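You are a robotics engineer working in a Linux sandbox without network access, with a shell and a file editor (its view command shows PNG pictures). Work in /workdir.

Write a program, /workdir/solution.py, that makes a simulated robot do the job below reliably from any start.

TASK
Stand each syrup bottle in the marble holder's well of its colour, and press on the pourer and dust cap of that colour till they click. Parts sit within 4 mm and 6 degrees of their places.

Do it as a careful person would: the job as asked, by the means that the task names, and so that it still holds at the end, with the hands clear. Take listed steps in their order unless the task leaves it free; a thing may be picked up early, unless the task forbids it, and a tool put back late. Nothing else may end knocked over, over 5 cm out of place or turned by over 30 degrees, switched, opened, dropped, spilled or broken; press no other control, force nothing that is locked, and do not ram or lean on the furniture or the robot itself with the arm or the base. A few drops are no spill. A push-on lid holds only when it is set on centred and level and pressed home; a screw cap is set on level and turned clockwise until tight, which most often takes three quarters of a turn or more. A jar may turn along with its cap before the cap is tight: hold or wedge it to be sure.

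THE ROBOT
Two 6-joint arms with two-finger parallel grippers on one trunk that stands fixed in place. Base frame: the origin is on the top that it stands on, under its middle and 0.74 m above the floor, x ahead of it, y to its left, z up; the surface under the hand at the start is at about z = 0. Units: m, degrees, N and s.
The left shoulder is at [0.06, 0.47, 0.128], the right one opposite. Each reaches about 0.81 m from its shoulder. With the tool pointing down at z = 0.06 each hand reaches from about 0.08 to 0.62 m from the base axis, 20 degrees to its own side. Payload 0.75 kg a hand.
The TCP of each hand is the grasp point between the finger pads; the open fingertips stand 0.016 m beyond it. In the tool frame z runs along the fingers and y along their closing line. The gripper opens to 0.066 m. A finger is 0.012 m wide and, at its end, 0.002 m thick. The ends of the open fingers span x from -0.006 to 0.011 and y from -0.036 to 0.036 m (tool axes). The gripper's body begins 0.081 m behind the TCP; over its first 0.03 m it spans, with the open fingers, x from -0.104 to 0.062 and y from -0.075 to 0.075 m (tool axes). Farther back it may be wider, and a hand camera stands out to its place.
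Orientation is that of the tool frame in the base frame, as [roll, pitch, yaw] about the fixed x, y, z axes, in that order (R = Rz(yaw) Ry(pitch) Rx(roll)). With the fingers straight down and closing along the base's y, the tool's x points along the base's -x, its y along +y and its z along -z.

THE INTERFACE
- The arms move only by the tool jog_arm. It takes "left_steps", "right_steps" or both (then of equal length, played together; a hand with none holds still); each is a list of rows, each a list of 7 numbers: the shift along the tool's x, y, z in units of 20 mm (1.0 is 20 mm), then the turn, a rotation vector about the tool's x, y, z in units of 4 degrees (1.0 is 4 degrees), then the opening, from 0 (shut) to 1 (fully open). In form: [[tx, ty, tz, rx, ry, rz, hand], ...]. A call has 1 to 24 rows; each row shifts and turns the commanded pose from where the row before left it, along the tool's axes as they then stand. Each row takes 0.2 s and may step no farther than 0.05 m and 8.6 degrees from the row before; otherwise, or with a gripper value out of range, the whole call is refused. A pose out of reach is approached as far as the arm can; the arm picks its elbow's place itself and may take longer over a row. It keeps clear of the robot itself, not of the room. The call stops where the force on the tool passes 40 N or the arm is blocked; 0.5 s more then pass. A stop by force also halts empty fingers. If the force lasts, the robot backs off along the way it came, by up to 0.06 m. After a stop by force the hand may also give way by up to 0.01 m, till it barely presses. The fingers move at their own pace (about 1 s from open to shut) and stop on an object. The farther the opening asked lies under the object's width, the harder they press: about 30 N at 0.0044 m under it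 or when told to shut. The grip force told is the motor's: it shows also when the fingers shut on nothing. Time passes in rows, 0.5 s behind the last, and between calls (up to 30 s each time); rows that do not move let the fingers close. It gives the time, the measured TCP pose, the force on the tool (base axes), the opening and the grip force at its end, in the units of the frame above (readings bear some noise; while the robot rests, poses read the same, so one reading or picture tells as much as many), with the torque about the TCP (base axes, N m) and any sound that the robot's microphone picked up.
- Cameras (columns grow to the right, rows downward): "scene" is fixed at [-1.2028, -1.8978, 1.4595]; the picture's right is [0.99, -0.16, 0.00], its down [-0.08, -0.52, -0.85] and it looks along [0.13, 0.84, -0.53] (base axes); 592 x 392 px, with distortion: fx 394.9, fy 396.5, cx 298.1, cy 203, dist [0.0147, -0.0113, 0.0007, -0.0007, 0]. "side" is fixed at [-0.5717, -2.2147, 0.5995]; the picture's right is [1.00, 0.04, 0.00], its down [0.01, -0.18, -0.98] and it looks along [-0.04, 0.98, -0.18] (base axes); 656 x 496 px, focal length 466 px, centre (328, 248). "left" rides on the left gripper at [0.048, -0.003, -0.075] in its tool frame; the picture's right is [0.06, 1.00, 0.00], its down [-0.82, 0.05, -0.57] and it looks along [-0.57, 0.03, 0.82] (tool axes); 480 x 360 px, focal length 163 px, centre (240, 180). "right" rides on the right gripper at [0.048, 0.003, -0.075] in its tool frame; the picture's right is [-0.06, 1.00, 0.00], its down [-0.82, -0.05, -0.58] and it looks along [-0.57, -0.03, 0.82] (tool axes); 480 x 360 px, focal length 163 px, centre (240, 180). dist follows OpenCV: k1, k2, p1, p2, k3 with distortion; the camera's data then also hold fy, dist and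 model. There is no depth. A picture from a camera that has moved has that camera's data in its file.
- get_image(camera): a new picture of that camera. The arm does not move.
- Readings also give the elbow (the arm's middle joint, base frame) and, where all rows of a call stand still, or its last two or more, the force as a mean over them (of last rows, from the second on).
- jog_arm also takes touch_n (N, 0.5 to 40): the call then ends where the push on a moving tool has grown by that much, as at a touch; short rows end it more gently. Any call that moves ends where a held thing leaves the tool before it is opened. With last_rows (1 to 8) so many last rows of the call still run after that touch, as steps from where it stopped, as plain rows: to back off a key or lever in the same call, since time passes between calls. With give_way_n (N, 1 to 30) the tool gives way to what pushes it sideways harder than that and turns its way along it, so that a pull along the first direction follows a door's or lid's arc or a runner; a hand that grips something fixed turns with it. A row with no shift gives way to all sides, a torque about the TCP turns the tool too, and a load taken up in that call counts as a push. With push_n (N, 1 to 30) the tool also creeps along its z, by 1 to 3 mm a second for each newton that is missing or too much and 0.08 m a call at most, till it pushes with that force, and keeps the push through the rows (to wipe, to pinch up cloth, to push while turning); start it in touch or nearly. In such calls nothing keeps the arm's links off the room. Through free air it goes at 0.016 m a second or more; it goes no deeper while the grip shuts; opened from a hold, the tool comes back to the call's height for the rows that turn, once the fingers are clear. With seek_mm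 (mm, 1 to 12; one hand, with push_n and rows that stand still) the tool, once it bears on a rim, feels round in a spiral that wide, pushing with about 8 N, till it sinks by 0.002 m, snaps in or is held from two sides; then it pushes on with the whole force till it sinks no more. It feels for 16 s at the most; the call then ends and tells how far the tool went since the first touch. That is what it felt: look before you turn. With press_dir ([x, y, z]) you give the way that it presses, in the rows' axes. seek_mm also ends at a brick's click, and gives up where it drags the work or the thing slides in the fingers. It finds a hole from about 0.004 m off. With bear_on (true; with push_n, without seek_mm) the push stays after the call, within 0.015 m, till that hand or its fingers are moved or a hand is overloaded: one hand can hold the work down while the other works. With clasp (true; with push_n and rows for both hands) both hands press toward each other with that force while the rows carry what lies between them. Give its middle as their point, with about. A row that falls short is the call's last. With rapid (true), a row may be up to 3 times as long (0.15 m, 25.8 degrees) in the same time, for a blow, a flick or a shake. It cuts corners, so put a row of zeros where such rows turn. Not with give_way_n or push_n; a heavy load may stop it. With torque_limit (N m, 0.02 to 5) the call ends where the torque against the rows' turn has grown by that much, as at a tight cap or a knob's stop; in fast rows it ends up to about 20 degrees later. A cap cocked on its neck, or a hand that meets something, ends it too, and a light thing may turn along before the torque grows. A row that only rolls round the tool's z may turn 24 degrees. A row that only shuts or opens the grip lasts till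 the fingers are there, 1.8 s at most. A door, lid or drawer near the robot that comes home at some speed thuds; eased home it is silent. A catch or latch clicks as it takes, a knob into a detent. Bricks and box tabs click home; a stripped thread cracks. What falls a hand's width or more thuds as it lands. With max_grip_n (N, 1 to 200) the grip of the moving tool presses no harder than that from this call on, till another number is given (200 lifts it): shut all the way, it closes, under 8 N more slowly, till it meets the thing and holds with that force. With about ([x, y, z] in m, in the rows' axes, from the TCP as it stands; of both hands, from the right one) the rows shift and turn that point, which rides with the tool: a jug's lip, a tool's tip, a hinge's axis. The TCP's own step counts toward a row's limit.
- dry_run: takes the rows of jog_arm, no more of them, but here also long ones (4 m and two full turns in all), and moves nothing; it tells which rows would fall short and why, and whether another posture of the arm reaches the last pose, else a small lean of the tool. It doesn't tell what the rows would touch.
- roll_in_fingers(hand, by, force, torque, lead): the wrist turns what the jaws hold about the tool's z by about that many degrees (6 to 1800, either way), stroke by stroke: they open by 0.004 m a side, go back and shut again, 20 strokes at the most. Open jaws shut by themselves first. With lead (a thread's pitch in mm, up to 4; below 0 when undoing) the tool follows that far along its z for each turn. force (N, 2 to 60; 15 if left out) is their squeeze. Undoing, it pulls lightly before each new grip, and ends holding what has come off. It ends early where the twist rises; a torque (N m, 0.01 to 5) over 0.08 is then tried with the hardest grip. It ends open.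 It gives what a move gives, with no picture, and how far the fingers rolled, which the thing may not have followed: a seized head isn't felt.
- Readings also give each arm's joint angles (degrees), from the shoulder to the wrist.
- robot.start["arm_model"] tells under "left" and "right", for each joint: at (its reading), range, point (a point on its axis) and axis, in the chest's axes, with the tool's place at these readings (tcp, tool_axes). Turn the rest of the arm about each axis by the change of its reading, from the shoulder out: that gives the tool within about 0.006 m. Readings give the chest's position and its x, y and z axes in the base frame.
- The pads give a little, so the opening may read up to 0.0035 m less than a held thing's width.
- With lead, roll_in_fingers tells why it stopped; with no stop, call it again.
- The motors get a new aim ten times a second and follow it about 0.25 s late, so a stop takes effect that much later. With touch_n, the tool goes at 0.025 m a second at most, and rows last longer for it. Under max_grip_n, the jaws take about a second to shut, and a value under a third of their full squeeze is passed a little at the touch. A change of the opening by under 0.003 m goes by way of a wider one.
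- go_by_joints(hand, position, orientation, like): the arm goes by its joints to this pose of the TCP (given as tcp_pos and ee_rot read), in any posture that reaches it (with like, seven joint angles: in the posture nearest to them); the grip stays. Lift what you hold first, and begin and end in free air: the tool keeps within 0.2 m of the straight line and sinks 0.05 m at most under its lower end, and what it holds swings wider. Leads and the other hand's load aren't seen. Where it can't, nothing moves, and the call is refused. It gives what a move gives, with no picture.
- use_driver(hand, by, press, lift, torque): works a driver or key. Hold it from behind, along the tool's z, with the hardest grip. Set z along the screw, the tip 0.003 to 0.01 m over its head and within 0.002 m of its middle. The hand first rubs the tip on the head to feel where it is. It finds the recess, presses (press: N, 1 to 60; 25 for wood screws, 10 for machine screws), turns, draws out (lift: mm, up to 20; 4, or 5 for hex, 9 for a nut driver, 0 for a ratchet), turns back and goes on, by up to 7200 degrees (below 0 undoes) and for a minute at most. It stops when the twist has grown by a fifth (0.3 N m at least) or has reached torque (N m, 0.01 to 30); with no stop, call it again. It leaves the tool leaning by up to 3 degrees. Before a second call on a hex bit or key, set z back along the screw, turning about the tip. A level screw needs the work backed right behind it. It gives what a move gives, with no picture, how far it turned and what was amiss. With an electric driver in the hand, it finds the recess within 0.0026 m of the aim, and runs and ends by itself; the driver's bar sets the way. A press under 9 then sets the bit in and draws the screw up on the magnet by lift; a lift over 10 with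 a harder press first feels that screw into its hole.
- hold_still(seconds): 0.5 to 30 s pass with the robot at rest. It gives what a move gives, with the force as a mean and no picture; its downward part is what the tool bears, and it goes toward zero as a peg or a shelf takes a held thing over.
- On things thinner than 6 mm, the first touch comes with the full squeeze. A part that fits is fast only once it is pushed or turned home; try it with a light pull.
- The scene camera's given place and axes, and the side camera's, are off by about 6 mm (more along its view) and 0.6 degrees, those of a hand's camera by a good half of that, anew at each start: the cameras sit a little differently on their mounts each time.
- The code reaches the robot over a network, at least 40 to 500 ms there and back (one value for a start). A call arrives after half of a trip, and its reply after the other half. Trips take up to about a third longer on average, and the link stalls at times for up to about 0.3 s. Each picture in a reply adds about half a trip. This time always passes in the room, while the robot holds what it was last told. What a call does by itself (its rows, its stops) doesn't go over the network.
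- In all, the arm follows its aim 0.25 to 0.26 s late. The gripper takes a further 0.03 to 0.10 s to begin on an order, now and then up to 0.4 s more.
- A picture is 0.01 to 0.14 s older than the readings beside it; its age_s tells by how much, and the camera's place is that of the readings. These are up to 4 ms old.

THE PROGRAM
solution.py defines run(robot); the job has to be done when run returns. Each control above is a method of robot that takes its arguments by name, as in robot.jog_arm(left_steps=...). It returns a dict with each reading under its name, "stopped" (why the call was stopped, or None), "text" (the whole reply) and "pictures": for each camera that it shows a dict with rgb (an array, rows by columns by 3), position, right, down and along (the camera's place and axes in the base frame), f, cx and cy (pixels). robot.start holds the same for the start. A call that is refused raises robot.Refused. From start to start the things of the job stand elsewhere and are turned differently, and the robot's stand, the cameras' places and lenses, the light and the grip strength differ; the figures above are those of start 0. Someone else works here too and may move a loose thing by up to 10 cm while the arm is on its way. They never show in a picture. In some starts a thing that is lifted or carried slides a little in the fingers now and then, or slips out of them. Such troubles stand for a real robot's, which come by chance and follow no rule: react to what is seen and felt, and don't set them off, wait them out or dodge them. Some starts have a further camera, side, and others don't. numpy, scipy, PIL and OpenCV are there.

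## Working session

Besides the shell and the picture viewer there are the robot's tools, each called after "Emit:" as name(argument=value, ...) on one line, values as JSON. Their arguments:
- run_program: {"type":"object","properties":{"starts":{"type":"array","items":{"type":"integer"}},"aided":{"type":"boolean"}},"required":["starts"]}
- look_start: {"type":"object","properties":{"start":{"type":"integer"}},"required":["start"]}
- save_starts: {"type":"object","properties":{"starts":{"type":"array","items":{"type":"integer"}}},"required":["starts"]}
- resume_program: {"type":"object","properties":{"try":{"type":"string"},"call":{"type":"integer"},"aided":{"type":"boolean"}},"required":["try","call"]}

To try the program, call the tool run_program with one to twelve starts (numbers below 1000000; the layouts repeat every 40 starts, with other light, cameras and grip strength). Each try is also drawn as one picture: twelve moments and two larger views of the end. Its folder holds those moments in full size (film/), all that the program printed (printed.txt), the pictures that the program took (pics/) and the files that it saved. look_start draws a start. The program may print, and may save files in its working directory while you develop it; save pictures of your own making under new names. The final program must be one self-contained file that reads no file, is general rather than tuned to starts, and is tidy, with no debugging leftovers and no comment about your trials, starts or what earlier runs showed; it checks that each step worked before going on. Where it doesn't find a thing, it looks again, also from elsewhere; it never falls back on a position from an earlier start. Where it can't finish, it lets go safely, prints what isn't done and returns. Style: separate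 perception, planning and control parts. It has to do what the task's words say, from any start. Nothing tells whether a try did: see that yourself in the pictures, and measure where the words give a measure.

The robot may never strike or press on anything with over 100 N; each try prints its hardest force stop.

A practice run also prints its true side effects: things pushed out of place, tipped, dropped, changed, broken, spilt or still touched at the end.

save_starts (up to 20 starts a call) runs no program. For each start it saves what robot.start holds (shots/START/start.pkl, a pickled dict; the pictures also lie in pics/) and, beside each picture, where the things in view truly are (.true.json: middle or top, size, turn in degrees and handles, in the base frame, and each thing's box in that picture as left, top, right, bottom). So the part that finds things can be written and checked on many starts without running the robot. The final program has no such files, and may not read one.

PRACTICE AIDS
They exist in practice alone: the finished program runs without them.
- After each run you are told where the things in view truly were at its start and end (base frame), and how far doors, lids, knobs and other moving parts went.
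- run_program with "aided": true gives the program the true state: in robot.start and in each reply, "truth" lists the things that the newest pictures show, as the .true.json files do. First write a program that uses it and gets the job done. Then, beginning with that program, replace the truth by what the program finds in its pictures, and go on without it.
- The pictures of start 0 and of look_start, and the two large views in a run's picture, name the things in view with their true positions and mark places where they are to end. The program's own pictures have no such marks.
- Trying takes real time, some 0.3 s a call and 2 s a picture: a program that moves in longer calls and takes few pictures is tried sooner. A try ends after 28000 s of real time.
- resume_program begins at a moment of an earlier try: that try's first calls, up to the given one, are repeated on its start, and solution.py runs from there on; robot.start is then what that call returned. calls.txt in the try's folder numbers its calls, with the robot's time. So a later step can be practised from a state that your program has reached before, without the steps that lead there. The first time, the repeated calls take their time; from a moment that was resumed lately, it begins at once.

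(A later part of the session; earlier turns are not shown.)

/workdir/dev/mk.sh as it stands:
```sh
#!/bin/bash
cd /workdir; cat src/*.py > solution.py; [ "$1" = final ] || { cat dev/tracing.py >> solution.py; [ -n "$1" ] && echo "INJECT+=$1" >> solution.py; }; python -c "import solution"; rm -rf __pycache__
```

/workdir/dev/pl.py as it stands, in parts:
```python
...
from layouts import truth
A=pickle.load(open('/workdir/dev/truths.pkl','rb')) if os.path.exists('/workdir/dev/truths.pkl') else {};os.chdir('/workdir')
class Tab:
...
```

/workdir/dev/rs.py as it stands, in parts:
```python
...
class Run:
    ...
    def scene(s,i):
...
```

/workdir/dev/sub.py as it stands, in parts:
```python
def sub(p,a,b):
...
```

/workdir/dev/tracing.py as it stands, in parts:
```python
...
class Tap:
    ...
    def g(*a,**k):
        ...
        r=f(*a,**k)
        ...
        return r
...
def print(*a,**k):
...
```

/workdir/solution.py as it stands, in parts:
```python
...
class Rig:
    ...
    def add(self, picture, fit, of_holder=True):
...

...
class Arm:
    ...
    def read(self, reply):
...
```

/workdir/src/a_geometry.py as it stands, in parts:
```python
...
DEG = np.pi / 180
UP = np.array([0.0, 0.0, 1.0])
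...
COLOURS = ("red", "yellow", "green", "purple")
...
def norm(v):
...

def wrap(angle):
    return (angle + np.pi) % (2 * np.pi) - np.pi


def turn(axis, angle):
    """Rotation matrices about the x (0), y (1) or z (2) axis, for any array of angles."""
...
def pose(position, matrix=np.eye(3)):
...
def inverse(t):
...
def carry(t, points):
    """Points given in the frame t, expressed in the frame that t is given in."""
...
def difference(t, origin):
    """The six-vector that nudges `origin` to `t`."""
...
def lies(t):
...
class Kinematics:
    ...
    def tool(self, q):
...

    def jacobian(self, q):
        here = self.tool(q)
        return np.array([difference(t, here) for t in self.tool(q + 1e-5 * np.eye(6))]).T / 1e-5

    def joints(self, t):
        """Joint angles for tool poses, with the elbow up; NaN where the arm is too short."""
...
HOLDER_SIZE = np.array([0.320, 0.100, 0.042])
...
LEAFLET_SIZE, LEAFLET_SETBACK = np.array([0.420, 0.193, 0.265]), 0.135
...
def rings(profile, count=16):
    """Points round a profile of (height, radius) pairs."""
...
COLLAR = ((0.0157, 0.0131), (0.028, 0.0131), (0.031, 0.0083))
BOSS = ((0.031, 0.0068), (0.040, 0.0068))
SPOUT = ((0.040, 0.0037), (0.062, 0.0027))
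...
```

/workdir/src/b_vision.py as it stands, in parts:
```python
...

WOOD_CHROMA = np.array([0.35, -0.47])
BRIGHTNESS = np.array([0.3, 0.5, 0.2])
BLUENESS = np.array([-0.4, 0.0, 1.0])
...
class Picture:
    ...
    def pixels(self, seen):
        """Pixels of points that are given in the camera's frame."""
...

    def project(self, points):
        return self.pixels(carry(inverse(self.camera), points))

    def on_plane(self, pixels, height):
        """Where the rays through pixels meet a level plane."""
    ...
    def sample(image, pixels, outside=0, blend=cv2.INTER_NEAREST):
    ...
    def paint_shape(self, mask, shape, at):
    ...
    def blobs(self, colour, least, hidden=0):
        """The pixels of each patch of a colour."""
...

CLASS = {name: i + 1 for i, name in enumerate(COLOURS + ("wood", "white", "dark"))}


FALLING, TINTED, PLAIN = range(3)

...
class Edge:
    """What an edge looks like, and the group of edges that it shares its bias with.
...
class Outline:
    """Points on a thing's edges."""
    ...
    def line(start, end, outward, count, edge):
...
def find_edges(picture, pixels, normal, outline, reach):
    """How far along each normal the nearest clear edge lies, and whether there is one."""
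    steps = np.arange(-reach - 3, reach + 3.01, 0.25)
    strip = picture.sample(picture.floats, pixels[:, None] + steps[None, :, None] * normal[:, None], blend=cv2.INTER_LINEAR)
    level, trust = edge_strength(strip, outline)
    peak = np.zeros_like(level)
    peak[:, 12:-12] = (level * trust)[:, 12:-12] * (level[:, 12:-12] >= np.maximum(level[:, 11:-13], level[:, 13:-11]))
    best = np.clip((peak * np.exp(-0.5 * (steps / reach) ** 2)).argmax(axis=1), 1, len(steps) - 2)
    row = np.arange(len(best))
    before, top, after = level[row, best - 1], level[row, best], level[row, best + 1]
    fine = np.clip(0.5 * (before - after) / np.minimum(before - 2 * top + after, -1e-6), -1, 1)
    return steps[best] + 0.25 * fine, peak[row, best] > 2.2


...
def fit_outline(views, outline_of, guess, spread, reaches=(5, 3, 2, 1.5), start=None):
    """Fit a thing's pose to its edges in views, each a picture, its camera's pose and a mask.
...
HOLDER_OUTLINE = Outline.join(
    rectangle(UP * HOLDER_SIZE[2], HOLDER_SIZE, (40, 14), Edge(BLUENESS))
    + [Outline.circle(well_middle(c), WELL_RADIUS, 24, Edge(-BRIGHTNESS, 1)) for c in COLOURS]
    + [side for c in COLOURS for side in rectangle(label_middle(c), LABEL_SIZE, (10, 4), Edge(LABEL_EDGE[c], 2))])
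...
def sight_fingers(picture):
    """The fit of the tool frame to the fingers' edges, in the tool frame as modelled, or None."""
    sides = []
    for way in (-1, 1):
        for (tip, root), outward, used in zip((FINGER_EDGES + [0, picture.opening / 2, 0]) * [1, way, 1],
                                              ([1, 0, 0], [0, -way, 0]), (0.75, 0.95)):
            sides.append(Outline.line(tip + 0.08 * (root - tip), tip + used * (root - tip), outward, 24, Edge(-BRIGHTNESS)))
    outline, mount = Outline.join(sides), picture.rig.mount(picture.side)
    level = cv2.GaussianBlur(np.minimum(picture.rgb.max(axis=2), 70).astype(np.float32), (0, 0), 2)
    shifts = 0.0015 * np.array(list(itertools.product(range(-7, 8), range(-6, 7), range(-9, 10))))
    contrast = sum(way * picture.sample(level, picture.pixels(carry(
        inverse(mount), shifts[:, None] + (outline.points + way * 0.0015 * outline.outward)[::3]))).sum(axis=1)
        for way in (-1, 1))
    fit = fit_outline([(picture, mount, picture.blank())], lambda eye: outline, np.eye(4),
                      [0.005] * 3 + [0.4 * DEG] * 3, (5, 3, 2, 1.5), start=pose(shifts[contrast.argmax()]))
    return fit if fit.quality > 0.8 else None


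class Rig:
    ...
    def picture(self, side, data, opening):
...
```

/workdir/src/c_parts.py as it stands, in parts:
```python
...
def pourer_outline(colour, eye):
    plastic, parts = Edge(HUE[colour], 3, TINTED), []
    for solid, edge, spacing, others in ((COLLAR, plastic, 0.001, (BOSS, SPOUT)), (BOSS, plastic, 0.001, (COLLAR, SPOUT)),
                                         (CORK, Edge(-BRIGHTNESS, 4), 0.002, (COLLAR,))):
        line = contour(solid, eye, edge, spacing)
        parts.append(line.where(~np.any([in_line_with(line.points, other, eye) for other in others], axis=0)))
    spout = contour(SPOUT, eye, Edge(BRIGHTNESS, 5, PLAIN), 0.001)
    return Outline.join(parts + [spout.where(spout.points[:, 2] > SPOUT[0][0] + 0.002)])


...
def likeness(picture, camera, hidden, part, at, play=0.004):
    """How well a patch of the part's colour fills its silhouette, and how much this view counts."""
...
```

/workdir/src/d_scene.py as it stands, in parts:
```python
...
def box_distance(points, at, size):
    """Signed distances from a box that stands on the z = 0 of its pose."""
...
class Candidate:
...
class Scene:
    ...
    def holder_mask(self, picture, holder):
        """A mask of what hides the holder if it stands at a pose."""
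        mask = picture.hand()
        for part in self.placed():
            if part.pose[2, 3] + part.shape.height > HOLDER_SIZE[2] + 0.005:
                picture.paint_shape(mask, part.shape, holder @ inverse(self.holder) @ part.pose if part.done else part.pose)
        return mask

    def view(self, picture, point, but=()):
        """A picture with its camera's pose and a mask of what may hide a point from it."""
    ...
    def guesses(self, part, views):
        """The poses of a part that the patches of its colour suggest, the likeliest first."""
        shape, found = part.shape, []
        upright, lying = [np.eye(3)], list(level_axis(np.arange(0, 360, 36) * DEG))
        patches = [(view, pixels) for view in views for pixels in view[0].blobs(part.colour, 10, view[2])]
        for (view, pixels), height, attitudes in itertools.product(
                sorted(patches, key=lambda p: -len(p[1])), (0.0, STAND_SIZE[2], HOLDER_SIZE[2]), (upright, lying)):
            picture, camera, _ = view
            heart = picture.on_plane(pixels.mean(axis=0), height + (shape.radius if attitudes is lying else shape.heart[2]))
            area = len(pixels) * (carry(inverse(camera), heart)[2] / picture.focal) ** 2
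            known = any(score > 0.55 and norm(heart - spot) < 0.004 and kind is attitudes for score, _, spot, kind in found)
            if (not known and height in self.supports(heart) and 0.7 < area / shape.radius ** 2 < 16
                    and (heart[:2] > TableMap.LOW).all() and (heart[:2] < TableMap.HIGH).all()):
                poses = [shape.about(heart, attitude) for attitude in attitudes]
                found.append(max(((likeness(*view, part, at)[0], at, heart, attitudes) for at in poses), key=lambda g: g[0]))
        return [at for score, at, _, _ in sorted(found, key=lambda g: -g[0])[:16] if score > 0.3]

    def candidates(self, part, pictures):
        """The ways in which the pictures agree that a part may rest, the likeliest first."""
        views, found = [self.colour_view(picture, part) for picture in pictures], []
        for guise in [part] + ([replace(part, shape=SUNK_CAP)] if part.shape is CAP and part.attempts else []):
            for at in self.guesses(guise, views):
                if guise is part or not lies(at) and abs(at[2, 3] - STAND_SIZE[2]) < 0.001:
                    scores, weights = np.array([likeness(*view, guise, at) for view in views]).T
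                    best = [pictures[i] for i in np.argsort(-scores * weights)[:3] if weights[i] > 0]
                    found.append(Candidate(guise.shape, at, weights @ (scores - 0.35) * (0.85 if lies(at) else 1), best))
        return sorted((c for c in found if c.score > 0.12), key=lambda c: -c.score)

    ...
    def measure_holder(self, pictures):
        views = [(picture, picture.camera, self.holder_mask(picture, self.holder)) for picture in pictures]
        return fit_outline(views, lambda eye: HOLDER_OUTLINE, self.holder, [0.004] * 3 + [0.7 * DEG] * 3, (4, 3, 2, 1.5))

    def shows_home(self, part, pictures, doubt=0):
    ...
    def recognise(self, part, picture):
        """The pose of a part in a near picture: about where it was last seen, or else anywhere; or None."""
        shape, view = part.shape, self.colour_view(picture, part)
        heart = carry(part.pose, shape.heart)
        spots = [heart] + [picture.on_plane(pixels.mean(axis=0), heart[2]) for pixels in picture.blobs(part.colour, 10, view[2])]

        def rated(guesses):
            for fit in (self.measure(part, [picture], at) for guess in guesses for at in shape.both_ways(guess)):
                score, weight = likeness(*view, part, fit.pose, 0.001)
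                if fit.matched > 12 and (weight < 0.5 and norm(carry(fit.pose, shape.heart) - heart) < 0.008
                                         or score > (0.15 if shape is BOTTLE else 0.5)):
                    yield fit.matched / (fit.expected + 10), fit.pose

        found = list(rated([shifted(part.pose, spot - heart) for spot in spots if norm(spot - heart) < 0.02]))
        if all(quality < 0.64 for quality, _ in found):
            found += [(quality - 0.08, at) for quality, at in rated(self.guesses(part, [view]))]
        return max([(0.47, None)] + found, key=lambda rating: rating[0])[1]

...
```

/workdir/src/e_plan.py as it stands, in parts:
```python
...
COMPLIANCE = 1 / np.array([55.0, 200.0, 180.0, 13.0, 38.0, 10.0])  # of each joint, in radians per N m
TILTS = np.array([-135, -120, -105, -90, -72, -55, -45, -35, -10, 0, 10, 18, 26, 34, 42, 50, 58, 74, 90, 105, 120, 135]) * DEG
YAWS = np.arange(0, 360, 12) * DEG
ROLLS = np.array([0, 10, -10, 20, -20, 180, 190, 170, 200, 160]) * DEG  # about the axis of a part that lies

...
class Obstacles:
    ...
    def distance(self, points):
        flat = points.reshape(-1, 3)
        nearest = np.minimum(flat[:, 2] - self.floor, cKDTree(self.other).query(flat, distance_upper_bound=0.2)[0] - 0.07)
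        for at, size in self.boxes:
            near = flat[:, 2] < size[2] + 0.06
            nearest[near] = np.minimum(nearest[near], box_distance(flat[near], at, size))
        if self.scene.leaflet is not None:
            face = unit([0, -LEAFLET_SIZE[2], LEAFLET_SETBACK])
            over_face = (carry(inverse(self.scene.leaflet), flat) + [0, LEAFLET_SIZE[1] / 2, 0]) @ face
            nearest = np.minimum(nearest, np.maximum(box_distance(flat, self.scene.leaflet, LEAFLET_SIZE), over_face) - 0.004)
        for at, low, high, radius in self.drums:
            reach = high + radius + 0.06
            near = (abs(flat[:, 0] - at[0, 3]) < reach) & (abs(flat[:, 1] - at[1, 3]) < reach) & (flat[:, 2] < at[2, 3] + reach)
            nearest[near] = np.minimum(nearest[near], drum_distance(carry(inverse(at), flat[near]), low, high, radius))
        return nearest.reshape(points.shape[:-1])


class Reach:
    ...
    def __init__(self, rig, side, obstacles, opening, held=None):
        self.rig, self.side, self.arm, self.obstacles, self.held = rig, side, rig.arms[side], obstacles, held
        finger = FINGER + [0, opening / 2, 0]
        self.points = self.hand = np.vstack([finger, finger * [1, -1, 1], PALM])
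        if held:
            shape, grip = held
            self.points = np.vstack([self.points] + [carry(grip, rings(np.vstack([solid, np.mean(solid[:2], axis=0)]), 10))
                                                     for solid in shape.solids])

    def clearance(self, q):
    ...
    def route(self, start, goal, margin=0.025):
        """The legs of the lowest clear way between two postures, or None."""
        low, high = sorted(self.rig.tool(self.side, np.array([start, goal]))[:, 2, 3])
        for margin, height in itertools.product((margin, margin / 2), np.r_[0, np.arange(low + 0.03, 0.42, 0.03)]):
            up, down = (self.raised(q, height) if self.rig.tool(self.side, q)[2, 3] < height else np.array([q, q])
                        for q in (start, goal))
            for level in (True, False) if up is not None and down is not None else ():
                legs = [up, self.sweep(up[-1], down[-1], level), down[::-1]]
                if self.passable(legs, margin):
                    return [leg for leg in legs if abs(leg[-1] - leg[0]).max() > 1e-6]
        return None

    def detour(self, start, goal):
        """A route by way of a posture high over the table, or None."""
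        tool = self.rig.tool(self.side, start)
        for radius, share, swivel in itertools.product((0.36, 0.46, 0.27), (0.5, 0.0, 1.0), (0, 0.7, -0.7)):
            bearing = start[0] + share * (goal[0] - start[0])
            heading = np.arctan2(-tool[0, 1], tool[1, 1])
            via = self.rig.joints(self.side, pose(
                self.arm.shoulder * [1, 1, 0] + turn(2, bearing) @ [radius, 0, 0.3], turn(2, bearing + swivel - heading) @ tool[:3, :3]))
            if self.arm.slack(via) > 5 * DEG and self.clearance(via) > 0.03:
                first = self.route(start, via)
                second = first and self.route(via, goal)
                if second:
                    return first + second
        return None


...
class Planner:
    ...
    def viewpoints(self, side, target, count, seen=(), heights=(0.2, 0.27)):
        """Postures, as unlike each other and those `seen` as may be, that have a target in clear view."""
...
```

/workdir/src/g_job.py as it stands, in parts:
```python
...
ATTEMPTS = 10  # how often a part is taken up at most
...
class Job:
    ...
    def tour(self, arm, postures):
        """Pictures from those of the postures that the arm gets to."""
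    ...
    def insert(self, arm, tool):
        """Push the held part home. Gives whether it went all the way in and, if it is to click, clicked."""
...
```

```bash
cd /workdir && cat src/g_job.py; cat dev/sub.py
```

```text
# ======================================================================================
# THE JOB
# ======================================================================================

# Postures that together show the whole table: see Planner.overlook.
SURVEY = ((5, 0.36, 0.28), (-30, 0.22, 0.28, -5), (40, 0.22, 0.28, -5), (105, 0.2, 0.28, -5),
          (70, 0.38, 0.28, 0, 20), (52, 0.47, 0.26, 10, -25), (28, 0.40, 0.28, 5, 10))
ATTEMPTS = 10  # how often a part is taken up at most
SEARCHES = 3   # how often in a row it is looked for in vain
SHUT = 0.0015  # fingers that are nearer together than this hold nothing


class Job:
    def __init__(self, robot):
        self.rig, self.scene = Rig(robot.start), Scene()
        self.arms = {side: Arm(robot, self.rig, side) for side in SIDES}
        self.planner = Planner(self.scene, self.rig)
        self.target = None  # the tool pose that the present step goes down to

    # ---- getting about ----

    def travel(self, arm, goal):
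        """Take an arm to a posture by a clear route, with the other arm at rest."""
        self.rest(self.arms[other_side(arm.side)])
        self.steer(arm, goal)

    def rest(self, arm):
        if abs(arm.q - self.planner.rest[arm.side]).max() > 5 * DEG:
            self.steer(arm, self.planner.rest[arm.side])

    def steer(self, arm, goal):
        reach = self.planner.reach(arm.side, max(arm.width, arm.opening), arm.held)
        legs = reach.route(arm.q, goal)
        if legs is None:
            legs = reach.detour(arm.q, goal)
        if legs is None:
            raise Mishap(f"the {arm.side} arm has no clear way")
        for leg in legs:
            arm.follow(leg, 0.02 if arm.part else 0.035)

    # ---- finding things ----

    def tour(self, arm, postures):
        """Pictures from those of the postures that the arm gets to."""
        pictures = []

        def visit(posture):
            self.travel(arm, posture)
            if arm.opening < FULL_OPENING:
                arm.set_fingers(FULL_OPENING)
            pictures.append(arm.look())

        for posture in postures:
            self.attempt(arm, visit, posture)
        return pictures

    def look_at(self, target, count, heights=(0.2, 0.27)):
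        """Pictures of a spot from several sides, taken by the nearer arm."""
        side = min(SIDES, key=lambda side: norm(self.rig.arms[side].shoulder - target))
        return self.tour(self.arms[side], self.planner.viewpoints(side, target, count, heights=heights))

    def first_look(self):
        """Pictures of the whole table, taken from high enough to need no route."""
        pictures = []

        def swing(arm, posture, look=False):
            arm.follow(np.linspace(arm.q, posture, 9))
            if look:
                pictures.append(arm.look())

        for arm in self.arms.values():
            self.attempt(arm, swing, arm, self.planner.rest[arm.side])
        for arm in self.arms.values():
            for view in SURVEY:
                self.attempt(arm, swing, arm, self.planner.overlook(arm.side, *view), True)
            self.attempt(arm, swing, arm, self.planner.rest[arm.side])
        return pictures

    def learn_holder(self, pictures, anew=True):
        """Take the holder's pose from the pictures that show it, and calibrate the arms on it."""
        fits = [(picture, fit) for picture in pictures if (fit := sight_holder(picture, self.scene.holder_mask))]
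        if not fits:
            return
        at = max((fit for _, fit in fits), key=lambda fit: fit.matched).pose
        if anew or norm((at - self.rig.holder)[:2, 3]) > 0.03:
            self.rig.place_holder(at)
        for picture, fit in fits:
            self.rig.add(picture, fit)
        self.rig.solve()
        self.scene.place_holder(self.rig.holder)

    def get_bearings(self):
        """Calibrate both arms on their fingers and on the holder, and find everything."""
        pictures = self.first_look()
        for side in SIDES:
            fingers = Picture.brightest([picture for picture in pictures if picture.side == side])
            if fit := sight_fingers(fingers):
                self.rig.add(fingers, fit, of_holder=False)
        self.rig.solve()
        self.learn_holder(pictures)
        self.scene.map_table(pictures)
        if self.scene.holder is None:
            pictures += self.survey(thorough=True)
            self.learn_holder(pictures)
        if self.scene.holder is None:
            raise Mishap("the holder is not to be seen")
        for arm in self.arms.values():
            seen = [picture.joints for picture in pictures if picture.side == arm.side][-3:]
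            more = self.tour(arm, self.planner.viewpoints(arm.side, carry(self.scene.holder, UP * HOLDER_SIZE[2]), 6, seen))
            self.learn_holder(more, anew=False)
            pictures += more
        self.scene.map_table(pictures)
        self.scene.find(self.scene.parts, pictures)

    def survey(self, thorough=False):
        """Pictures of the whole table; if thorough, also from new places."""
        pictures = []
        for side, way in zip(SIDES, (1, -1)):
            pictures += self.tour(self.arms[side], [self.planner.overlook(side, *view) for view in SURVEY])
            for x, y in ((0.15, 0.05), (0.4, 0.05), (0.45, 0.35), (0.35, 0.6), (0.22, 0.3)) if thorough else ():
                pictures += self.look_at(np.array([x, way * y, 0]), 2, (0.24, 0.3))
        return pictures

    def look_round(self, thorough=False):
        """Look over the whole table again and find what is missing or has moved."""
        pictures = self.survey(thorough)
        if not pictures:
            raise Mishap("neither arm gets to a place to look from")
        self.learn_holder(pictures)
        self.scene.map_table(pictures)
        self.scene.find([part for part in self.scene.parts
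                         if not part.done and not self.scene.confirms(part, pictures)], pictures)

    def search(self, part):
        """Look for a part: first round the spot where it was last, then all over the table."""
        if part.last is not None and not part.searches:
            self.scene.find([part], self.look_at(part.last * [1, 1, 0], 3, (0.22, 0.28)))
        if part.pose is None:
            self.look_round(thorough=part.searches > 0)
        part.searches = part.searches + 1 if part.pose is None else 0

    def inspect(self, parts, pictures):
        """Check that parts are home, looking closer and then all over where that is in doubt."""
        doubtful = [part for part in parts if not self.scene.shows_home(part, pictures)]
        if doubtful:
            pictures = self.look_at(doubtful[0].pose[:3, 3], 3, (0.24, 0.3))
            doubtful = [part for part in doubtful if not self.scene.shows_home(part, pictures)]
        if doubtful:
            pictures += self.survey()
            self.learn_holder(pictures)
        for part in parts:
            part.doubted = part in doubtful and not self.scene.shows_home(part, pictures)
            if part.doubted:
                self.scene.reconsider(part, pictures)

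    # ---- taking a part ----

    def approach(self, arm, move):
        """Bring the open fingers round a part, looking at it on the way down."""
        part, pictures = move.part, []
        grip, planned = inverse(move.grasp) @ part.pose, part.pose
        self.target = move.grasp
        self.travel(arm, self.rig.joints(arm.side, lookout(move.grasp)))
        arm.set_fingers(move.opening)
        for _ in range(4):
            pictures.insert(0, arm.look())
            part.pose = self.scene.recognise(part, pictures[0])
            if part.pose is None or norm((part.pose - planned)[:3, 3]) > 0.025 or part.pose[:3, 2] @ planned[:3, 2] < 0.94:
                self.target = None
                raise Mishap(f"the {part} is not as it was last seen")
            if len(pictures) > 1:
                fit = self.scene.measure(part, [pictures[0], pictures[-1]], part.pose, 0.004, 0.002)
                part.pose = fit.pose if fit.quality > 0.55 else part.pose
            part.pose = part.shape.at_rest(part.pose)
            grasp = aligned(move.grasp, grip, part.pose)
            if len(pictures) > 1 and norm((arm.tool - grasp)[:2, 3]) < 0.0015 or len(pictures) == 4:
                break
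            arm.settle(shifted(grasp, HOVER * UP), 0.001)
        if arm.lower(grasp, 6.0) > 0.004:
            raise Mishap(f"the fingers do not get down to the {part}")

    def grasp(self, arm, move, squeeze=FULL_SQUEEZE):
        self.approach(arm, move)
        arm.set_fingers(0, squeeze)
        if abs(arm.width - move.part.shape.width) > 0.003:
            arm.let_go(move.opening)
            raise Mishap(f"the fingers did not shut on the {move.part} as they should")

    def stand_up(self, arm, move):
        """Raise a fallen bottle by its neck, which pivots between the fingers, till it stands on its foot."""
        part = move.part
        self.grasp(arm, move, LIGHT_SQUEEZE)
        tools, standing = shifted(arm.tool, neck_shifts(part.pose)), raising(part.pose)[-1]
        part.pose = None
        arm.follow(self.rig.joints(arm.side, tools), 0.007)
        arm.lower(shifted(tools[-1], -0.008 * UP), 3.0)
        part.pose = self.scene.recognise(part, self.release(arm, part, standing))

    def take(self, arm, move):
        part = move.part
        self.grasp(arm, move)
        grip = inverse(arm.tool) @ part.pose
        arm.grip = sight_gripped(arm.look(), part, shifted(grip, -carry(grip, UP * part.shape.hold) * [0, 1, 0]))
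        if part.shape is SUNK_CAP:
            part.shape, arm.grip = CAP, arm.grip @ pose(-HOLE_DEPTH * UP)
        arm.part, part.pose = part, None
        for _ in range(2):  # a second lift tells whether a part that is not seen to come along is slipping out
            arm.rise(0.025)
            if self.watch(arm)[1]:
                break

    def watch(self, arm):
        """Check the part in the fingers in a new picture. Gives the picture, and whether it shows the part."""
        if arm.width < SHUT:
            raise Mishap(f"the {arm.part} has left the fingers")
        picture = arm.look()
        grip = follow_held(picture, arm.part, arm.grip)
        arm.grip = arm.grip if grip is None else grip
        picture.held = arm.held
        return picture, grip is not None

    # ---- putting it in its place ----

    def sight_home(self, part, pictures):
        """Where the pictures, newest first, show a part's place to be."""
        base = part.base
        if base is None:
            fit = self.scene.measure_holder(pictures)
            place = well_middle(part.colour) - UP * WELL_DEPTH
            if fit.quality > 0.5:
                return shifted(fit.pose, fit.pose[:3, :3] @ place)
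        else:
            fit = self.scene.measure(base, pictures, base.pose, 0.003, 0.0015, (4, 3, 2, 1.5))
            if fit.quality > 0.45:
                return pose(carry(fit.pose, UP * base.shape.height) + UP * (part.shape.seat - base.shape.height))
        self.learn_holder(pictures[:1])
        raise Mishap(f"the {base or 'holder'} is not where it was")

    def carry_to(self, arm, goal):
        """Bring the held part to the lookout over a goal or its home. Gives the tool's pose for setting it there."""
        tools, costs = self.planner.settings(arm.side, arm.part, inverse(rolled(arm.grip, [0, 1, 0]))[None], goal)
        if not np.isfinite(costs[0]):
            raise Mishap(f"the {arm.part} cannot be set there as it is held")
        self.target = tools[0]
        self.travel(arm, self.rig.joints(arm.side, lookout(tools[0])))
        return tools[0]

    def line_up(self, arm, tool, place, hover, tolerance):
        """Steady the held part over the pose that `place` gives for new pictures. Gives the tool's pose down there."""
        pictures = [self.watch(arm)[0]]
        for _ in range(5):
            goal = place(pictures[:1] + pictures[1:][-1:])
            tool, at = aligned(tool, arm.grip, goal), arm.tool @ arm.grip
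            if len(pictures) > 1 and norm((at - goal)[:2, 3]) < tolerance and norm((at - goal)[:3, 2]) < 2 * DEG:
                break
            arm.settle(shifted(tool, hover * UP))
            pictures.insert(0, self.watch(arm)[0])
        return aligned(tool, arm.grip, goal)

    def release(self, arm, part, at):
        """Let go of a part that rests at a pose. Gives a picture of it."""
        part.pose, part.last = at, at[:3, 3]
        self.scene.restack()
        arm.let_go(parting(part, part.done))
        arm.rise(0.06)
        return arm.look()

    def set_down(self, arm, goal):
        """Put the held part on the table."""
        part = arm.part
        tool = self.line_up(arm, self.carry_to(arm, goal), lambda pictures: goal, 0.02, 0.003)
        arm.lower(shifted(tool, -0.008 * UP), 3.0)
        part.pose = self.scene.recognise(part, self.release(arm, part, goal))

    def insert(self, arm, tool):
        """Push the held part home. Gives whether it went all the way in and, if it is to click, clicked."""
        shape = arm.part.shape
        arm.sounds.clear()
        left = arm.lower(tool, 4.0)
        if left > shape.travel - 0.004:
            left = arm.bear(tool, 6.0)
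        for force in () if left > shape.travel - 0.004 else (4, 8, 12) if shape is BOTTLE else (6, 10, 14, 18, 22, 26):
            if arm.clicked or left < -0.006:
                break
            left = arm.bear(tool, force)
            if shape is BOTTLE and left < 0.004:
                break
        return abs(left) < 0.006 and arm.width > SHUT if shape is BOTTLE else arm.clicked

    def put_home(self, arm):
        part = arm.part
        tool = self.carry_to(arm, None)
        ahead, aside = 0.0018 * unit(tool[:3, :2].T * [1, 1, 0])  # a camera is least sure of what lies ahead
        for offset in (0 * ahead, ahead, -ahead, 0 * ahead, aside, -aside):
            tool = self.line_up(arm, tool, lambda pictures: shifted(self.sight_home(part, pictures), offset),
                                part.shape.travel + 0.012, 0.001)
            if self.insert(arm, tool):
                part.done = True
                return self.inspect([part], [self.release(arm, part, self.scene.home(part))])
            print(f"The {part} did not go in; lining it up again.")
            arm.rise(0.07)
        raise Mishap(f"the {part} does not go in")

    # ---- the whole ----

    def attempt(self, arm, step, *arguments):
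        """Take one step. After a mishap, note what was tried and get the hand clear."""
        self.target = None
        try:
            return step(*arguments)
        except Mishap as mishap:
            print(f"Trying another way: {mishap}.")
        if self.target is not None:
            self.planner.failures.append((arm.side, self.target))
        for _ in range(3):
            try:
                if not arm.part and arm.opening == 0 and arm.width > SHUT:
                    arm.let_go(arm.width + FINGER_ROOM)
                if arm.tool[2, 3] < 0.24:
                    arm.rise(0.06)
                elif arm.part:
                    arm.set_fingers(0)
                break
            except Mishap as mishap:
                print(f"While drawing back, {mishap}.")
        if arm.part and arm.width < SHUT:
            arm.part.last, arm.part = arm.tool[:3, 3], None

    def put_aside(self, arm):
        """Put the held part on any free spot."""
        part = arm.part
        for spot in self.planner.spots(part, part.last, arm.side, arm.side):
            for goal in [spot] + [part.shape.about(spot[:3, 3] + UP * part.shape.radius, attitude)
                                  for attitude in level_axis(np.arange(4) * np.pi / 2) if lies(arm.tool @ arm.grip)]:
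                if arm.part:
                    self.attempt(arm, self.set_down, arm, goal)
        if arm.part:
            arm.lower(shifted(arm.tool, -arm.tool[2, 3] * UP), 3.0)
            self.release(arm, part, arm.tool @ arm.grip)

    def carry_out(self, move):
        arm, part = self.arms[move.side], move.part
        part.attempts, part.last = part.attempts + 1, part.pose[:3, 3]
        self.attempt(arm, self.stand_up if part.fallen_bottle else self.take, arm, move)
        for _ in range(2):
            if arm.part and move.goal is None:
                self.attempt(arm, self.put_home, arm)
            elif arm.part:
                self.attempt(arm, self.set_down, arm, move.goal)
        if arm.part:
            self.planner.setbacks += [(arm.side, part)] * (move.goal is None)
            self.put_aside(arm)
            self.look_round()

    def next_move(self):
        """The easiest move among the parts whose turn it is, or None."""
        for shape in SHAPES:
            due = [part for part in self.scene.parts if part.shape.whole is shape and part.due and part.attempts < ATTEMPTS]
            for part in due:
                while part.pose is None and part.searches < SEARCHES:
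                    self.search(part)
            moves = [move for part in due if part.pose is not None and (move := self.planner.plan(part))]
            if moves:
                return min(moves, key=lambda move: move.cost)
        return None

    def work(self):
        """Move parts till all are home and an inspection bears that out, or till nothing more can be done."""
        for _ in range(3):
            while move := self.next_move():
                self.carry_out(move)
            uppermost = [part for part in self.scene.parts if part.in_place and not part.covered]
            self.inspect(uppermost, self.look_at(carry(self.scene.holder, 0.1 * UP), 3, (0.25, 0.3)))
            if all(part.done for part in self.scene.parts):
                return
            self.look_round()

    def finish(self):
        """Leave both hands empty and clear, and tell how far the job got."""
        for arm in self.arms.values():
            if arm.part:
                self.attempt(arm, self.put_aside, arm)
            for _ in range(2):
                self.attempt(arm, self.rest, arm)
        left = [str(part) if not part.in_place else f"{part} (it went in, but is not seen there)"
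                for part in self.scene.parts if not part.in_place or part.doubted and not part.covered]
        print(f"Not done: {', '.join(left)}." if left else "All parts are in their places.")


def run(robot):
    job = Job(robot)
    try:
        job.get_bearings()
        job.work()
    except Mishap as mishap:
        print(f"Giving up: {mishap}.")
    finally:
        job.finish()
def sub(p,a,b):
    p='/workdir/src/'+p;s=open(p).read();assert s.count(a)==1,(p,a,s.count(a));open(p,'w').write(s.replace(a,b))
def between(p,a,b,new):
    p='/workdir/src/'+p;s=open(p).read();assert s.count(a)==1,(p,a,s.count(a));i=s.index(a);j=s.index(b,i) if b else len(s);open(p,'w').write(s[:i]+new+s[j:])
```

```bash
cd /workdir && cp -r src dev/src_ctx6 && cat > /tmp/t1.py <<'EOF'
import sys; sys.path.insert(0,'/workdir/dev')
from sub import *
sub('a_geometry.py','''def wrap(angle):
    return (angle + np.pi) % (2 * np.pi) - np.pi


''','')
sub('a_geometry.py','''    def jacobian(self, q):
        here = self.tool(q)
        return np.array([difference(t, here) for t in self.tool(q + 1e-5 * np.eye(6))]).T / 1e-5

''','')
sub('b_vision.py','''    def project(self, points):
        return self.pixels(carry(inverse(self.camera), points))

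''','')
sub('b_vision.py','''    strip = picture.sample(picture.floats, pixels[:, None] + steps[None, :, None] * normal[:, None], blend=cv2.INTER_LINEAR)
''','''    spots = pixels[:, None] + steps[None, :, None] * normal[:, None]
    strip = picture.sample(picture.floats, spots, blend=cv2.INTER_LINEAR)
''')
sub('b_vision.py','''            sides.append(Outline.line(tip + 0.08 * (root - tip), tip + used * (root - tip), outward, 24, Edge(-BRIGHTNESS)))
''','''            start, end = tip + 0.08 * (root - tip), tip + used * (root - tip)
            sides.append(Outline.line(start, end, outward, 24, Edge(-BRIGHTNESS)))
''')
sub('b_vision.py','''CLASS = {name: i + 1 for i, name in enumerate(COLOURS + ("wood", "white", "dark"))}


FALLING''','''FALLING''')
sub('b_vision.py','''WOOD_CHROMA = np.array([0.35, -0.47])
''','''CLASS = {name: i + 1 for i, name in enumerate(COLOURS + ("wood", "white", "dark"))}
WOOD_CHROMA = np.array([0.35, -0.47])
''')
sub('c_parts.py','''    for solid, edge, spacing, others in ((COLLAR, plastic, 0.001, (BOSS, SPOUT)), (BOSS, plastic, 0.001, (COLLAR, SPOUT)),
''','''    for solid, edge, spacing, others in ((COLLAR, plastic, 0.001, (BOSS, SPOUT)),
                                         (BOSS, plastic, 0.001, (COLLAR, SPOUT)),
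''')
sub('d_scene.py','''                picture.paint_shape(mask, part.shape, holder @ inverse(self.holder) @ part.pose if part.done else part.pose)
''','''                at = holder @ inverse(self.holder) @ part.pose if part.done else part.pose
                picture.paint_shape(mask, part.shape, at)
''')
sub('d_scene.py','''            heart = picture.on_plane(pixels.mean(axis=0), height + (shape.radius if attitudes is lying else shape.heart[2]))
''','''            rise = shape.radius if attitudes is lying else shape.heart[2]
            heart = picture.on_plane(pixels.mean(axis=0), height + rise)
''')
sub('d_scene.py','''            known = any(score > 0.55 and norm(heart - spot) < 0.004 and kind is attitudes for score, _, spot, kind in found)
''','''            known = any(score > 0.55 and norm(heart - spot) < 0.004 and kind is attitudes
                        for score, _, spot, kind in found)
''')
sub('d_scene.py','''                found.append(max(((likeness(*view, part, at)[0], at, heart, attitudes) for at in poses), key=lambda g: g[0]))
''','''                scores = [likeness(*view, part, at)[0] for at in poses]
                found.append((max(scores), poses[np.argmax(scores)], heart, attitudes))
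''')
sub('d_scene.py','''                    found.append(Candidate(guise.shape, at, weights @ (scores - 0.35) * (0.85 if lies(at) else 1), best))
''','''                    score = weights @ (scores - 0.35) * (0.85 if lies(at) else 1)
                    found.append(Candidate(guise.shape, at, score, best))
''')
sub('d_scene.py','''        return fit_outline(views, lambda eye: HOLDER_OUTLINE, self.holder, [0.004] * 3 + [0.7 * DEG] * 3, (4, 3, 2, 1.5))
''','''        spread = [0.004] * 3 + [0.7 * DEG] * 3
        return fit_outline(views, lambda eye: HOLDER_OUTLINE, self.holder, spread, (4, 3, 2, 1.5))
''')
sub('d_scene.py','''        spots = [heart] + [picture.on_plane(pixels.mean(axis=0), heart[2]) for pixels in picture.blobs(part.colour, 10, view[2])]
''','''        patches = picture.blobs(part.colour, 10, view[2])
        spots = [heart] + [picture.on_plane(pixels.mean(axis=0), heart[2]) for pixels in patches]
''')
sub('e_plan.py','''TILTS = np.array([-135, -120, -105, -90, -72, -55, -45, -35, -10, 0, 10, 18, 26, 34, 42, 50, 58, 74, 90, 105, 120, 135]) * DEG
''','''TILTS = np.array([-135, -120, -105, -90, -72, -55, -45, -35, -10, 0, 10, 18, 26, 34, 42, 50, 58, 74, 90, 105, 120,
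                  135]) * DEG  # of the fingers from the axis of the part in them
''')
sub('e_plan.py','''        nearest = np.minimum(flat[:, 2] - self.floor, cKDTree(self.other).query(flat, distance_upper_bound=0.2)[0] - 0.07)
''','''        from_other_arm = cKDTree(self.other).query(flat, distance_upper_bound=0.2)[0] - 0.07
        nearest = np.minimum(flat[:, 2] - self.floor, from_other_arm)
''')
sub('e_plan.py','''            nearest = np.minimum(nearest, np.maximum(box_distance(flat, self.scene.leaflet, LEAFLET_SIZE), over_face) - 0.004)
''','''            from_leaflet = np.maximum(box_distance(flat, self.scene.leaflet, LEAFLET_SIZE), over_face) - 0.004
            nearest = np.minimum(nearest, from_leaflet)
''')
sub('e_plan.py','''            near = (abs(flat[:, 0] - at[0, 3]) < reach) & (abs(flat[:, 1] - at[1, 3]) < reach) & (flat[:, 2] < at[2, 3] + reach)
''','''            x, y, z = (flat - at[:3, 3]).T
            near = (abs(x) < reach) & (abs(y) < reach) & (z < reach)
''')
sub('e_plan.py','''            self.points = np.vstack([self.points] + [carry(grip, rings(np.vstack([solid, np.mean(solid[:2], axis=0)]), 10))
                                                     for solid in shape.solids])
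''','''            load = [rings(np.vstack([solid, np.mean(solid[:2], axis=0)]), 10) for solid in shape.solids]
            self.points = np.vstack([self.hand, carry(grip, np.vstack(load))])
''')
sub('e_plan.py','''        low, high = sorted(self.rig.tool(self.side, np.array([start, goal]))[:, 2, 3])
''','''        low = self.rig.tool(self.side, np.array([start, goal]))[:, 2, 3].min()
''')
sub('e_plan.py','''            via = self.rig.joints(self.side, pose(
                self.arm.shoulder * [1, 1, 0] + turn(2, bearing) @ [radius, 0, 0.3], turn(2, bearing + swivel - heading) @ tool[:3, :3]))
''','''            place = self.arm.shoulder * [1, 1, 0] + turn(2, bearing) @ [radius, 0, 0.3]
            via = self.rig.joints(self.side, pose(place, turn(2, bearing + swivel - heading) @ tool[:3, :3]))
''')
sub('g_job.py','''        for arm in self.arms.values():
            seen = [picture.joints for picture in pictures if picture.side == arm.side][-3:]
            more = self.tour(arm, self.planner.viewpoints(arm.side, carry(self.scene.holder, UP * HOLDER_SIZE[2]), 6, seen))
''','''        for arm in self.arms.values():
            seen = [picture.joints for picture in pictures if picture.side == arm.side][-3:]
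            middle = carry(self.scene.holder, UP * HOLDER_SIZE[2])
            more = self.tour(arm, self.planner.viewpoints(arm.side, middle, 6, seen))
''')
sub('g_job.py','''            if part.pose is None or norm((part.pose - planned)[:3, 3]) > 0.025 or part.pose[:3, 2] @ planned[:3, 2] < 0.94:
''','''            if (part.pose is None or norm((part.pose - planned)[:3, 3]) > 0.025
                    or part.pose[:3, 2] @ planned[:3, 2] < np.cos(20 * DEG)):
''')
sub('g_job.py','''            due = [part for part in self.scene.parts if part.shape.whole is shape and part.due and part.attempts < ATTEMPTS]
''','''            due = [part for part in self.scene.parts
                   if part.shape.whole is shape and part.due and part.attempts < ATTEMPTS]
''')
EOF
python /tmp/t1.py; awk 'length>120{print FILENAME": "FNR}' src/*.py; sed -n 55,80p src/b_vision.py; cat dev/tracing.py; grep -n "project\|wrap\|jacobian" dev/tracing.py src/*.py; python -m pyflakes --version
```

```text
    def pixels(self, seen):
        """Pixels of points that are given in the camera's frame."""
        return self.focal * seen[..., :2] / np.maximum(seen[..., 2:], 1e-3) + self.centre

    def on_plane(self, pixels, height):
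        """Where the rays through pixels meet a level plane."""
        camera = self.camera
        flat = (np.asarray(pixels, float) - self.centre) / self.focal
        ray = np.concatenate([flat, np.ones_like(flat[..., :1])], axis=-1) @ camera[:3, :3].T
        return camera[:3, 3] + ray * (height - camera[2, 3]) / np.minimum(ray[..., 2:], -1e-3)

    @staticmethod
    def sample(image, pixels, outside=0, blend=cv2.INTER_NEAREST):
        grid = np.clip(np.asarray(pixels, np.float32), -1e4, 1e4)
        flat = grid if grid.ndim == 3 else grid.reshape(-1, 1, 2)
        if flat.size == 0:
            return np.zeros(grid.shape[:-1] + image.shape[2:], image.dtype)
        values = cv2.remap(image, flat, None, blend, borderValue=(outside,) * 3)
        return values.reshape(grid.shape[:-1] + image.shape[2:])

    def paint(self, mask, seen, value=1):
        """Fill in the convex outline of points that are given in the camera's frame."""
        seen = seen[seen[:, 2] > 0.004]
        if len(seen) > 2:
            corners = np.round(np.clip(self.pixels(seen), -4000, 4000) * 16).astype(np.int32)
            cv2.fillConvexPoly(mask, cv2.convexHull(corners), value, shift=4)


# ---------------- dev tracing (not part of the final program) ----------------
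import sys,pickle,time,traceback,copy
NAME=dict(red='blood orange',yellow='lemon',green='mint',purple='blackcurrant')
def tname(p):return NAME[p.colour]+' syrup bottle' if p.shape is BOTTLE else str(p)
class Trace:
    log=[];snaps=[];truth={};job=None;calls=0;notes=[];t=0;verbose=False;cpu=0
def note(*a):
    s='%d %.0fs '%(Trace.calls,Trace.t)+' '.join(str(x) for x in a);Trace.notes.append(s)
    if Trace.verbose:print(s)
def mm(v,d=1):return '('+','.join('%.*f'%(d,x*1000) for x in np.ravel(v))+')'
def dg(v,d=1):return '('+','.join('%.*f'%(d,x/DEG) for x in np.ravel(v))+')'
class Tap:
    def __init__(s,robot):
        s.r=robot;s.start=robot.start;s.Refused=robot.Refused;s.keep('start',{},robot.start)
    def keep(s,name,kw,r):
        d=dict(r)
        if d.get('pictures'):d['pictures']={k:dict(v,rgb=cv2.imencode('.png',v['rgb'])[1].tobytes()) for k,v in d['pictures'].items() if k in SIDES}
        Trace.log.append((name,kw,d));Trace.t=r.get('t',Trace.t)
        for t in r.get('truth',[]):
            o=Trace.truth.get(t['name']);j=Trace.job
            if o and j and norm(np.array(o['centre'])-t['centre'])>.006 and not any(a.part and tname(a.part)==t['name'] for a in j.arms.values()):
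                note('TRUTH moved',t['name'],o['centre'],t['centre'],t['tilt'])
            Trace.truth[t['name']]=t
        if r.get('heard'):note('heard',r['heard'])
        if r.get('stopped'):note('STOPPED',r['stopped'])
    def __getattr__(s,name):
        def call(**kw):
            try:r=getattr(s.r,name)(**kw)
            except s.Refused as e:
                Trace.log.append((name,kw,{'refused':str(e)}));note('REFUSED',name,e);raise
            Trace.calls+=1;s.keep(name,kw,r);return r
        return call
def off():
    h=Trace.truth.get('marble bottle holder');j=Trace.job
    return np.r_[j.rig.holder[:2,3]-h['centre'][:2],0] if h and j.rig.holders else np.zeros(3)
def err(part,at):
    t=Trace.truth.get(tname(part))
    return '' if t is None or at is None else 'e'+mm(carry(at,UP*part.shape.height/2)-off()-t['centre'],0)
def rel(part):
    a=Trace.truth.get(tname(part))
    if not a:return ''
    if part.base is None:
        h=Trace.truth['marble bottle holder'];b=carry(pose(np.r_[h['centre'][:2],0],turn(2,h['yaw']*DEG)),well_middle(part.colour)-UP*WELL_DEPTH)
    else:b=np.array(Trace.truth[tname(part.base)]['centre'])+UP*(part.shape.seat-part.base.shape.height/2)
    return 'TRUE'+mm(np.array(a['centre'])-UP*part.shape.height/2-b,0)+' tilt %s'%a['tilt']
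def spy(owner,name,after=None,before=None):
    f=getattr(owner,name) if owner else globals()[name]
    def g(*a,**k):
        b=before(*a,**k) if before else None
        r=f(*a,**k)
        if after:after(r,b,*a,**k)
        return r
    setattr(owner,name,g) if owner else globals().__setitem__(name,g)
def fq(f):return 'None' if f is None else 'q%.2f/%d'%(f.quality,f.expected)
def gs(part,g):return 'hold'+mm(carry(g,UP*part.shape.hold))+' ax'+dg([np.arctan2(g[0,2],-g[2,2]),np.arcsin(g[1,2])])
_print=print
def print(*a,**k):
    Trace.notes.append('%d %.0fs PRINT '%(Trace.calls,Trace.t)+' '.join(map(str,a)))
def pe(p):return '%s%s:%s%s'%(p.colour[0],p.shape.name[0],'NONE' if p.pose is None else err(p,p.pose),('L' if p.pose is not None and lies(p.pose) else '')+'S'*(p.shape is SUNK_CAP))
spy(Job,'get_bearings',lambda r,b,j:note('bearings',len(j.rig.sightings),'off',mm(off()),*map(pe,j.scene.parts)))
spy(Scene,'find',lambda r,b,s,parts,P:len(parts)<12 and note('FIND',len(P),*map(pe,parts)))
spy(Scene,'shows_home',lambda r,b,s,part,P,**k:r!=part.done and note('HOME?',part,len(P),r))
spy(Job,'learn_holder',lambda r,b,j,P,**k:note('holder from',len(j.rig.sightings)-b,'of',len(P),mm(off())),lambda j,P,**k:len(j.rig.sightings))
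spy(Job,'grasp',before=lambda j,arm,m,*x:note('== take',m.part,arm.side,'at',mm(m.grasp[:3,3],0),'slope %.0f cost %.0f'%(np.arccos(-m.grasp[2,2])/DEG,m.cost),'L'*int(lies(m.part.pose))))
spy(Job,'carry_to',lambda r,b,j,arm,goal:note('carried','final' if goal is None else 'relay'+'L'*int(lies(goal)),mm(r[:3,3],0),'slope %.0f'%(np.arccos(-r[2,2])/DEG),'q',dg(j.rig.joints(arm.side,r),0)))
spy(Scene,'recognise',lambda r,b,s,part,p:note(' recognise',part,None if r is None else err(part,r)+' lean %.0f'%(lean(r)/DEG)))
spy(Scene,'measure',lambda r,b,s,part,P,guess,*a,**k:(len(a)>1 and sys._getframe(2).f_code.co_name in('approach','sight_home')) and note(' measure',part,len(P),fq(r),'d'+mm((r.pose-guess)[:3,3]),err(part,r.pose)))
spy(Scene,'measure_holder',lambda r,b,s,P:note(' holder',len(P),fq(r),'d'+mm((r.pose-s.holder)[:3,3]),dg(difference(r.pose,s.holder)[3:])))
spy(None,'sight_gripped',lambda r,b,p,part,g:note(' gripped',gs(part,g),'->',gs(part,r),'w %.1f'%(p.opening*1000),err(part,p.tool@r)))
spy(None,'follow_held',lambda r,b,p,part,g:note(' held',r is not None and gs(part,r),fq(r is not None and sight_held(p,part,r,[1e-5]*6,reaches=(1.5,)) or None),'w %.1f'%(p.opening*1000),err(part,None if r is None else p.tool@r)))
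spy(Arm,'settle',lambda r,b,a,t,*x:note(' settled in',Trace.calls-b,mm((a.tool-t)[:3,3])),lambda *a:Trace.calls)
spy(Arm,'lower',lambda r,b,a,t,f:note(' lowered in',Trace.calls-b,mm((a.tool-t)[:3,3]),rel(a.part) if a.part else ''),lambda *a:Trace.calls)
spy(Arm,'bear',lambda r,b,a,t,f:note(' bear',f,mm((a.tool-t)[:3,3]),rel(a.part) if a.part else ''))
spy(Job,'insert',before=lambda j,a,t:note(' over',rel(a.part)))
spy(Job,'release',lambda r,b,j,a,p,at:note(' released',rel(p) if p.done else err(p,at)+tt(p)))
def tt(part):
    t=Trace.truth.get(tname(part));return 'T%s'%t['tilt'] if t else ''
spy(Job,'watch',lambda r,b,j,a:Trace.notes.append(Trace.notes.pop()+' lean %.0f '%(lean(r[0].tool@a.grip)/DEG)+tt(a.part)))
def state(r,b,a):
    j=Trace.job;f=sys._getframe(2)
    Trace.snaps.append(dict(i=len(Trace.log)-1,side=a.side,opening=a.width,part=a.part and str(a.part),grip=a.grip,by=f.f_code.co_name,by2=f.f_back.f_code.co_name,
        about=str(f.f_locals.get('part')),poses={str(p):p.pose for p in j.scene.parts},done=[str(p) for p in j.scene.parts if p.done],errors={h:j.rig.errors[h].copy() for h in SIDES},holder=j.scene.holder,stand=j.scene.stand,leaflet=j.scene.leaflet,off=off()))
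spy(Arm,'look',state)
spy(Job,'__init__',lambda r,b,j,robot:setattr(Trace,'job',j))
INJECT=[]
def drop(a):
    a.opening=a.width+.006;a.send([a.aim]);a.opening=0;a.send([a.aim]);note('INJECTED drop')
def inject(where):
    def f(j,arm,*a):
        key=(where,arm.part.shape.name)
        if key in INJECT:
            INJECT.remove(key)
            if where=='carry_to':j.rig.holders[-1]+=[.03,.05,.05];j.scene.place_holder(j.rig.holder);note('INJECTED holder')
            else:drop(arm)
    return f
for w in('insert','carry_to','put_home'):spy(Job,w,before=inject(w))
def topple(j,arm):
    if ('topple',arm.part.shape.name) in INJECT:
        INJECT.remove(('topple',arm.part.shape.name));rng=np.random.default_rng(Trace.calls)
        arm.rise(0.07);t=arm.tool;h=carry(t@arm.grip,UP*arm.part.shape.hold)
        t2=pose(h,rotation(t[:3,1]*rng.choice([-1,1])*25*DEG)@rotation(t[:3,0]*rng.choice([-1,1])*28*DEG))@shifted(t,-h)
        q=j.rig.joints(arm.side,t2)
        if arm.model.slack(q)>0:arm.follow(np.linspace(arm.q,q,9),.02);drop(arm)
        else:INJECT.append(('topple','bottle'))
spy(Job,'put_home',before=topple)
def unseat(j,arm,part,at):
    if part.done and ('unseat',part.shape.name) in INJECT:
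        INJECT.remove(('unseat',part.shape.name));arm.rise(.045);t=shifted(arm.tool,-.028*j.scene.holder[:3,1])
        arm.glide(t);arm.lower(shifted(t,-.03*UP),3.);note('INJECTED unseat')
spy(Job,'release',before=unseat)
_run=run
def run(robot):
    t0=time.process_time()
    try:_run(Tap(robot))
    except Exception:_print(traceback.format_exc()[-700:]);Trace.notes.append(traceback.format_exc())
    finally:
        pickle.dump(Trace.log,open('log.pkl','wb'));pickle.dump(Trace.snaps,open('snaps.pkl','wb'));open('notes.txt','w').write('\n'.join(Trace.notes)+'\n')
        P=[n for n in Trace.notes if 'PRINT' in n];_print(len(P)-1,'remarks;',P[-1].split('PRINT ')[1] if P else '','calls',Trace.calls,'t %.0f cpu %.0f'%(Trace.t,time.process_time()-t0))
python3.13: No module named pyflakes
```

```bash
cd /workdir && dev/mk.sh final && python - <<'EOF'
import ast,re,collections
s=open('solution.py').read()
t=ast.parse(s)
names=set()
for n in ast.walk(t):
    if isinstance(n,(ast.FunctionDef,ast.ClassDef)):names.add(n.name)
    if isinstance(n,ast.Name) and isinstance(n.ctx,ast.Store):names.add(n.id)
    if isinstance(n,ast.Attribute) and isinstance(n.ctx,ast.Store):names.add(n.attr)
loads=collections.Counter()
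for n in ast.walk(t):
    if isinstance(n,ast.Name) and isinstance(n.ctx,ast.Load):loads[n.id]+=1
    if isinstance(n,ast.Attribute) and isinstance(n.ctx,ast.Load):loads[n.attr]+=1
print([n for n in names if not loads[n]])
for f in ast.walk(t):
    if isinstance(f,ast.FunctionDef):
        st={n.id for n in ast.walk(f) if isinstance(n,ast.Name) and isinstance(n.ctx,ast.Store)}|{a.arg for a in f.args.args}
        ld={n.id for n in ast.walk(f) if isinstance(n,ast.Name) and isinstance(n.ctx,ast.Load)}
        u=st-ld-{'_','self'}
        if u:print(f.name,u)
EOF
dev/mk.sh; cat dev/ev.sh
```

```text
['__init__', '_', '__str__']
#!/bin/bash
cd /workdir; for d in runs/$1_*; do n=$(grep -h "PRINT\|INJECT\|TRUTH\|FIND\|HOME\|STOPP\|thud\|Traceback" $d/notes.txt | grep -v "All parts"| sed -E 's/ [0-9]+s / /; s/PRINT //; s/Trying another way: //; s/; the commanded pose is now the measured one//; s/; lining it up again//' | cut -c1-${2:-130}); [ -n "$n" ] && echo "# $d" && echo "$n"; done
```

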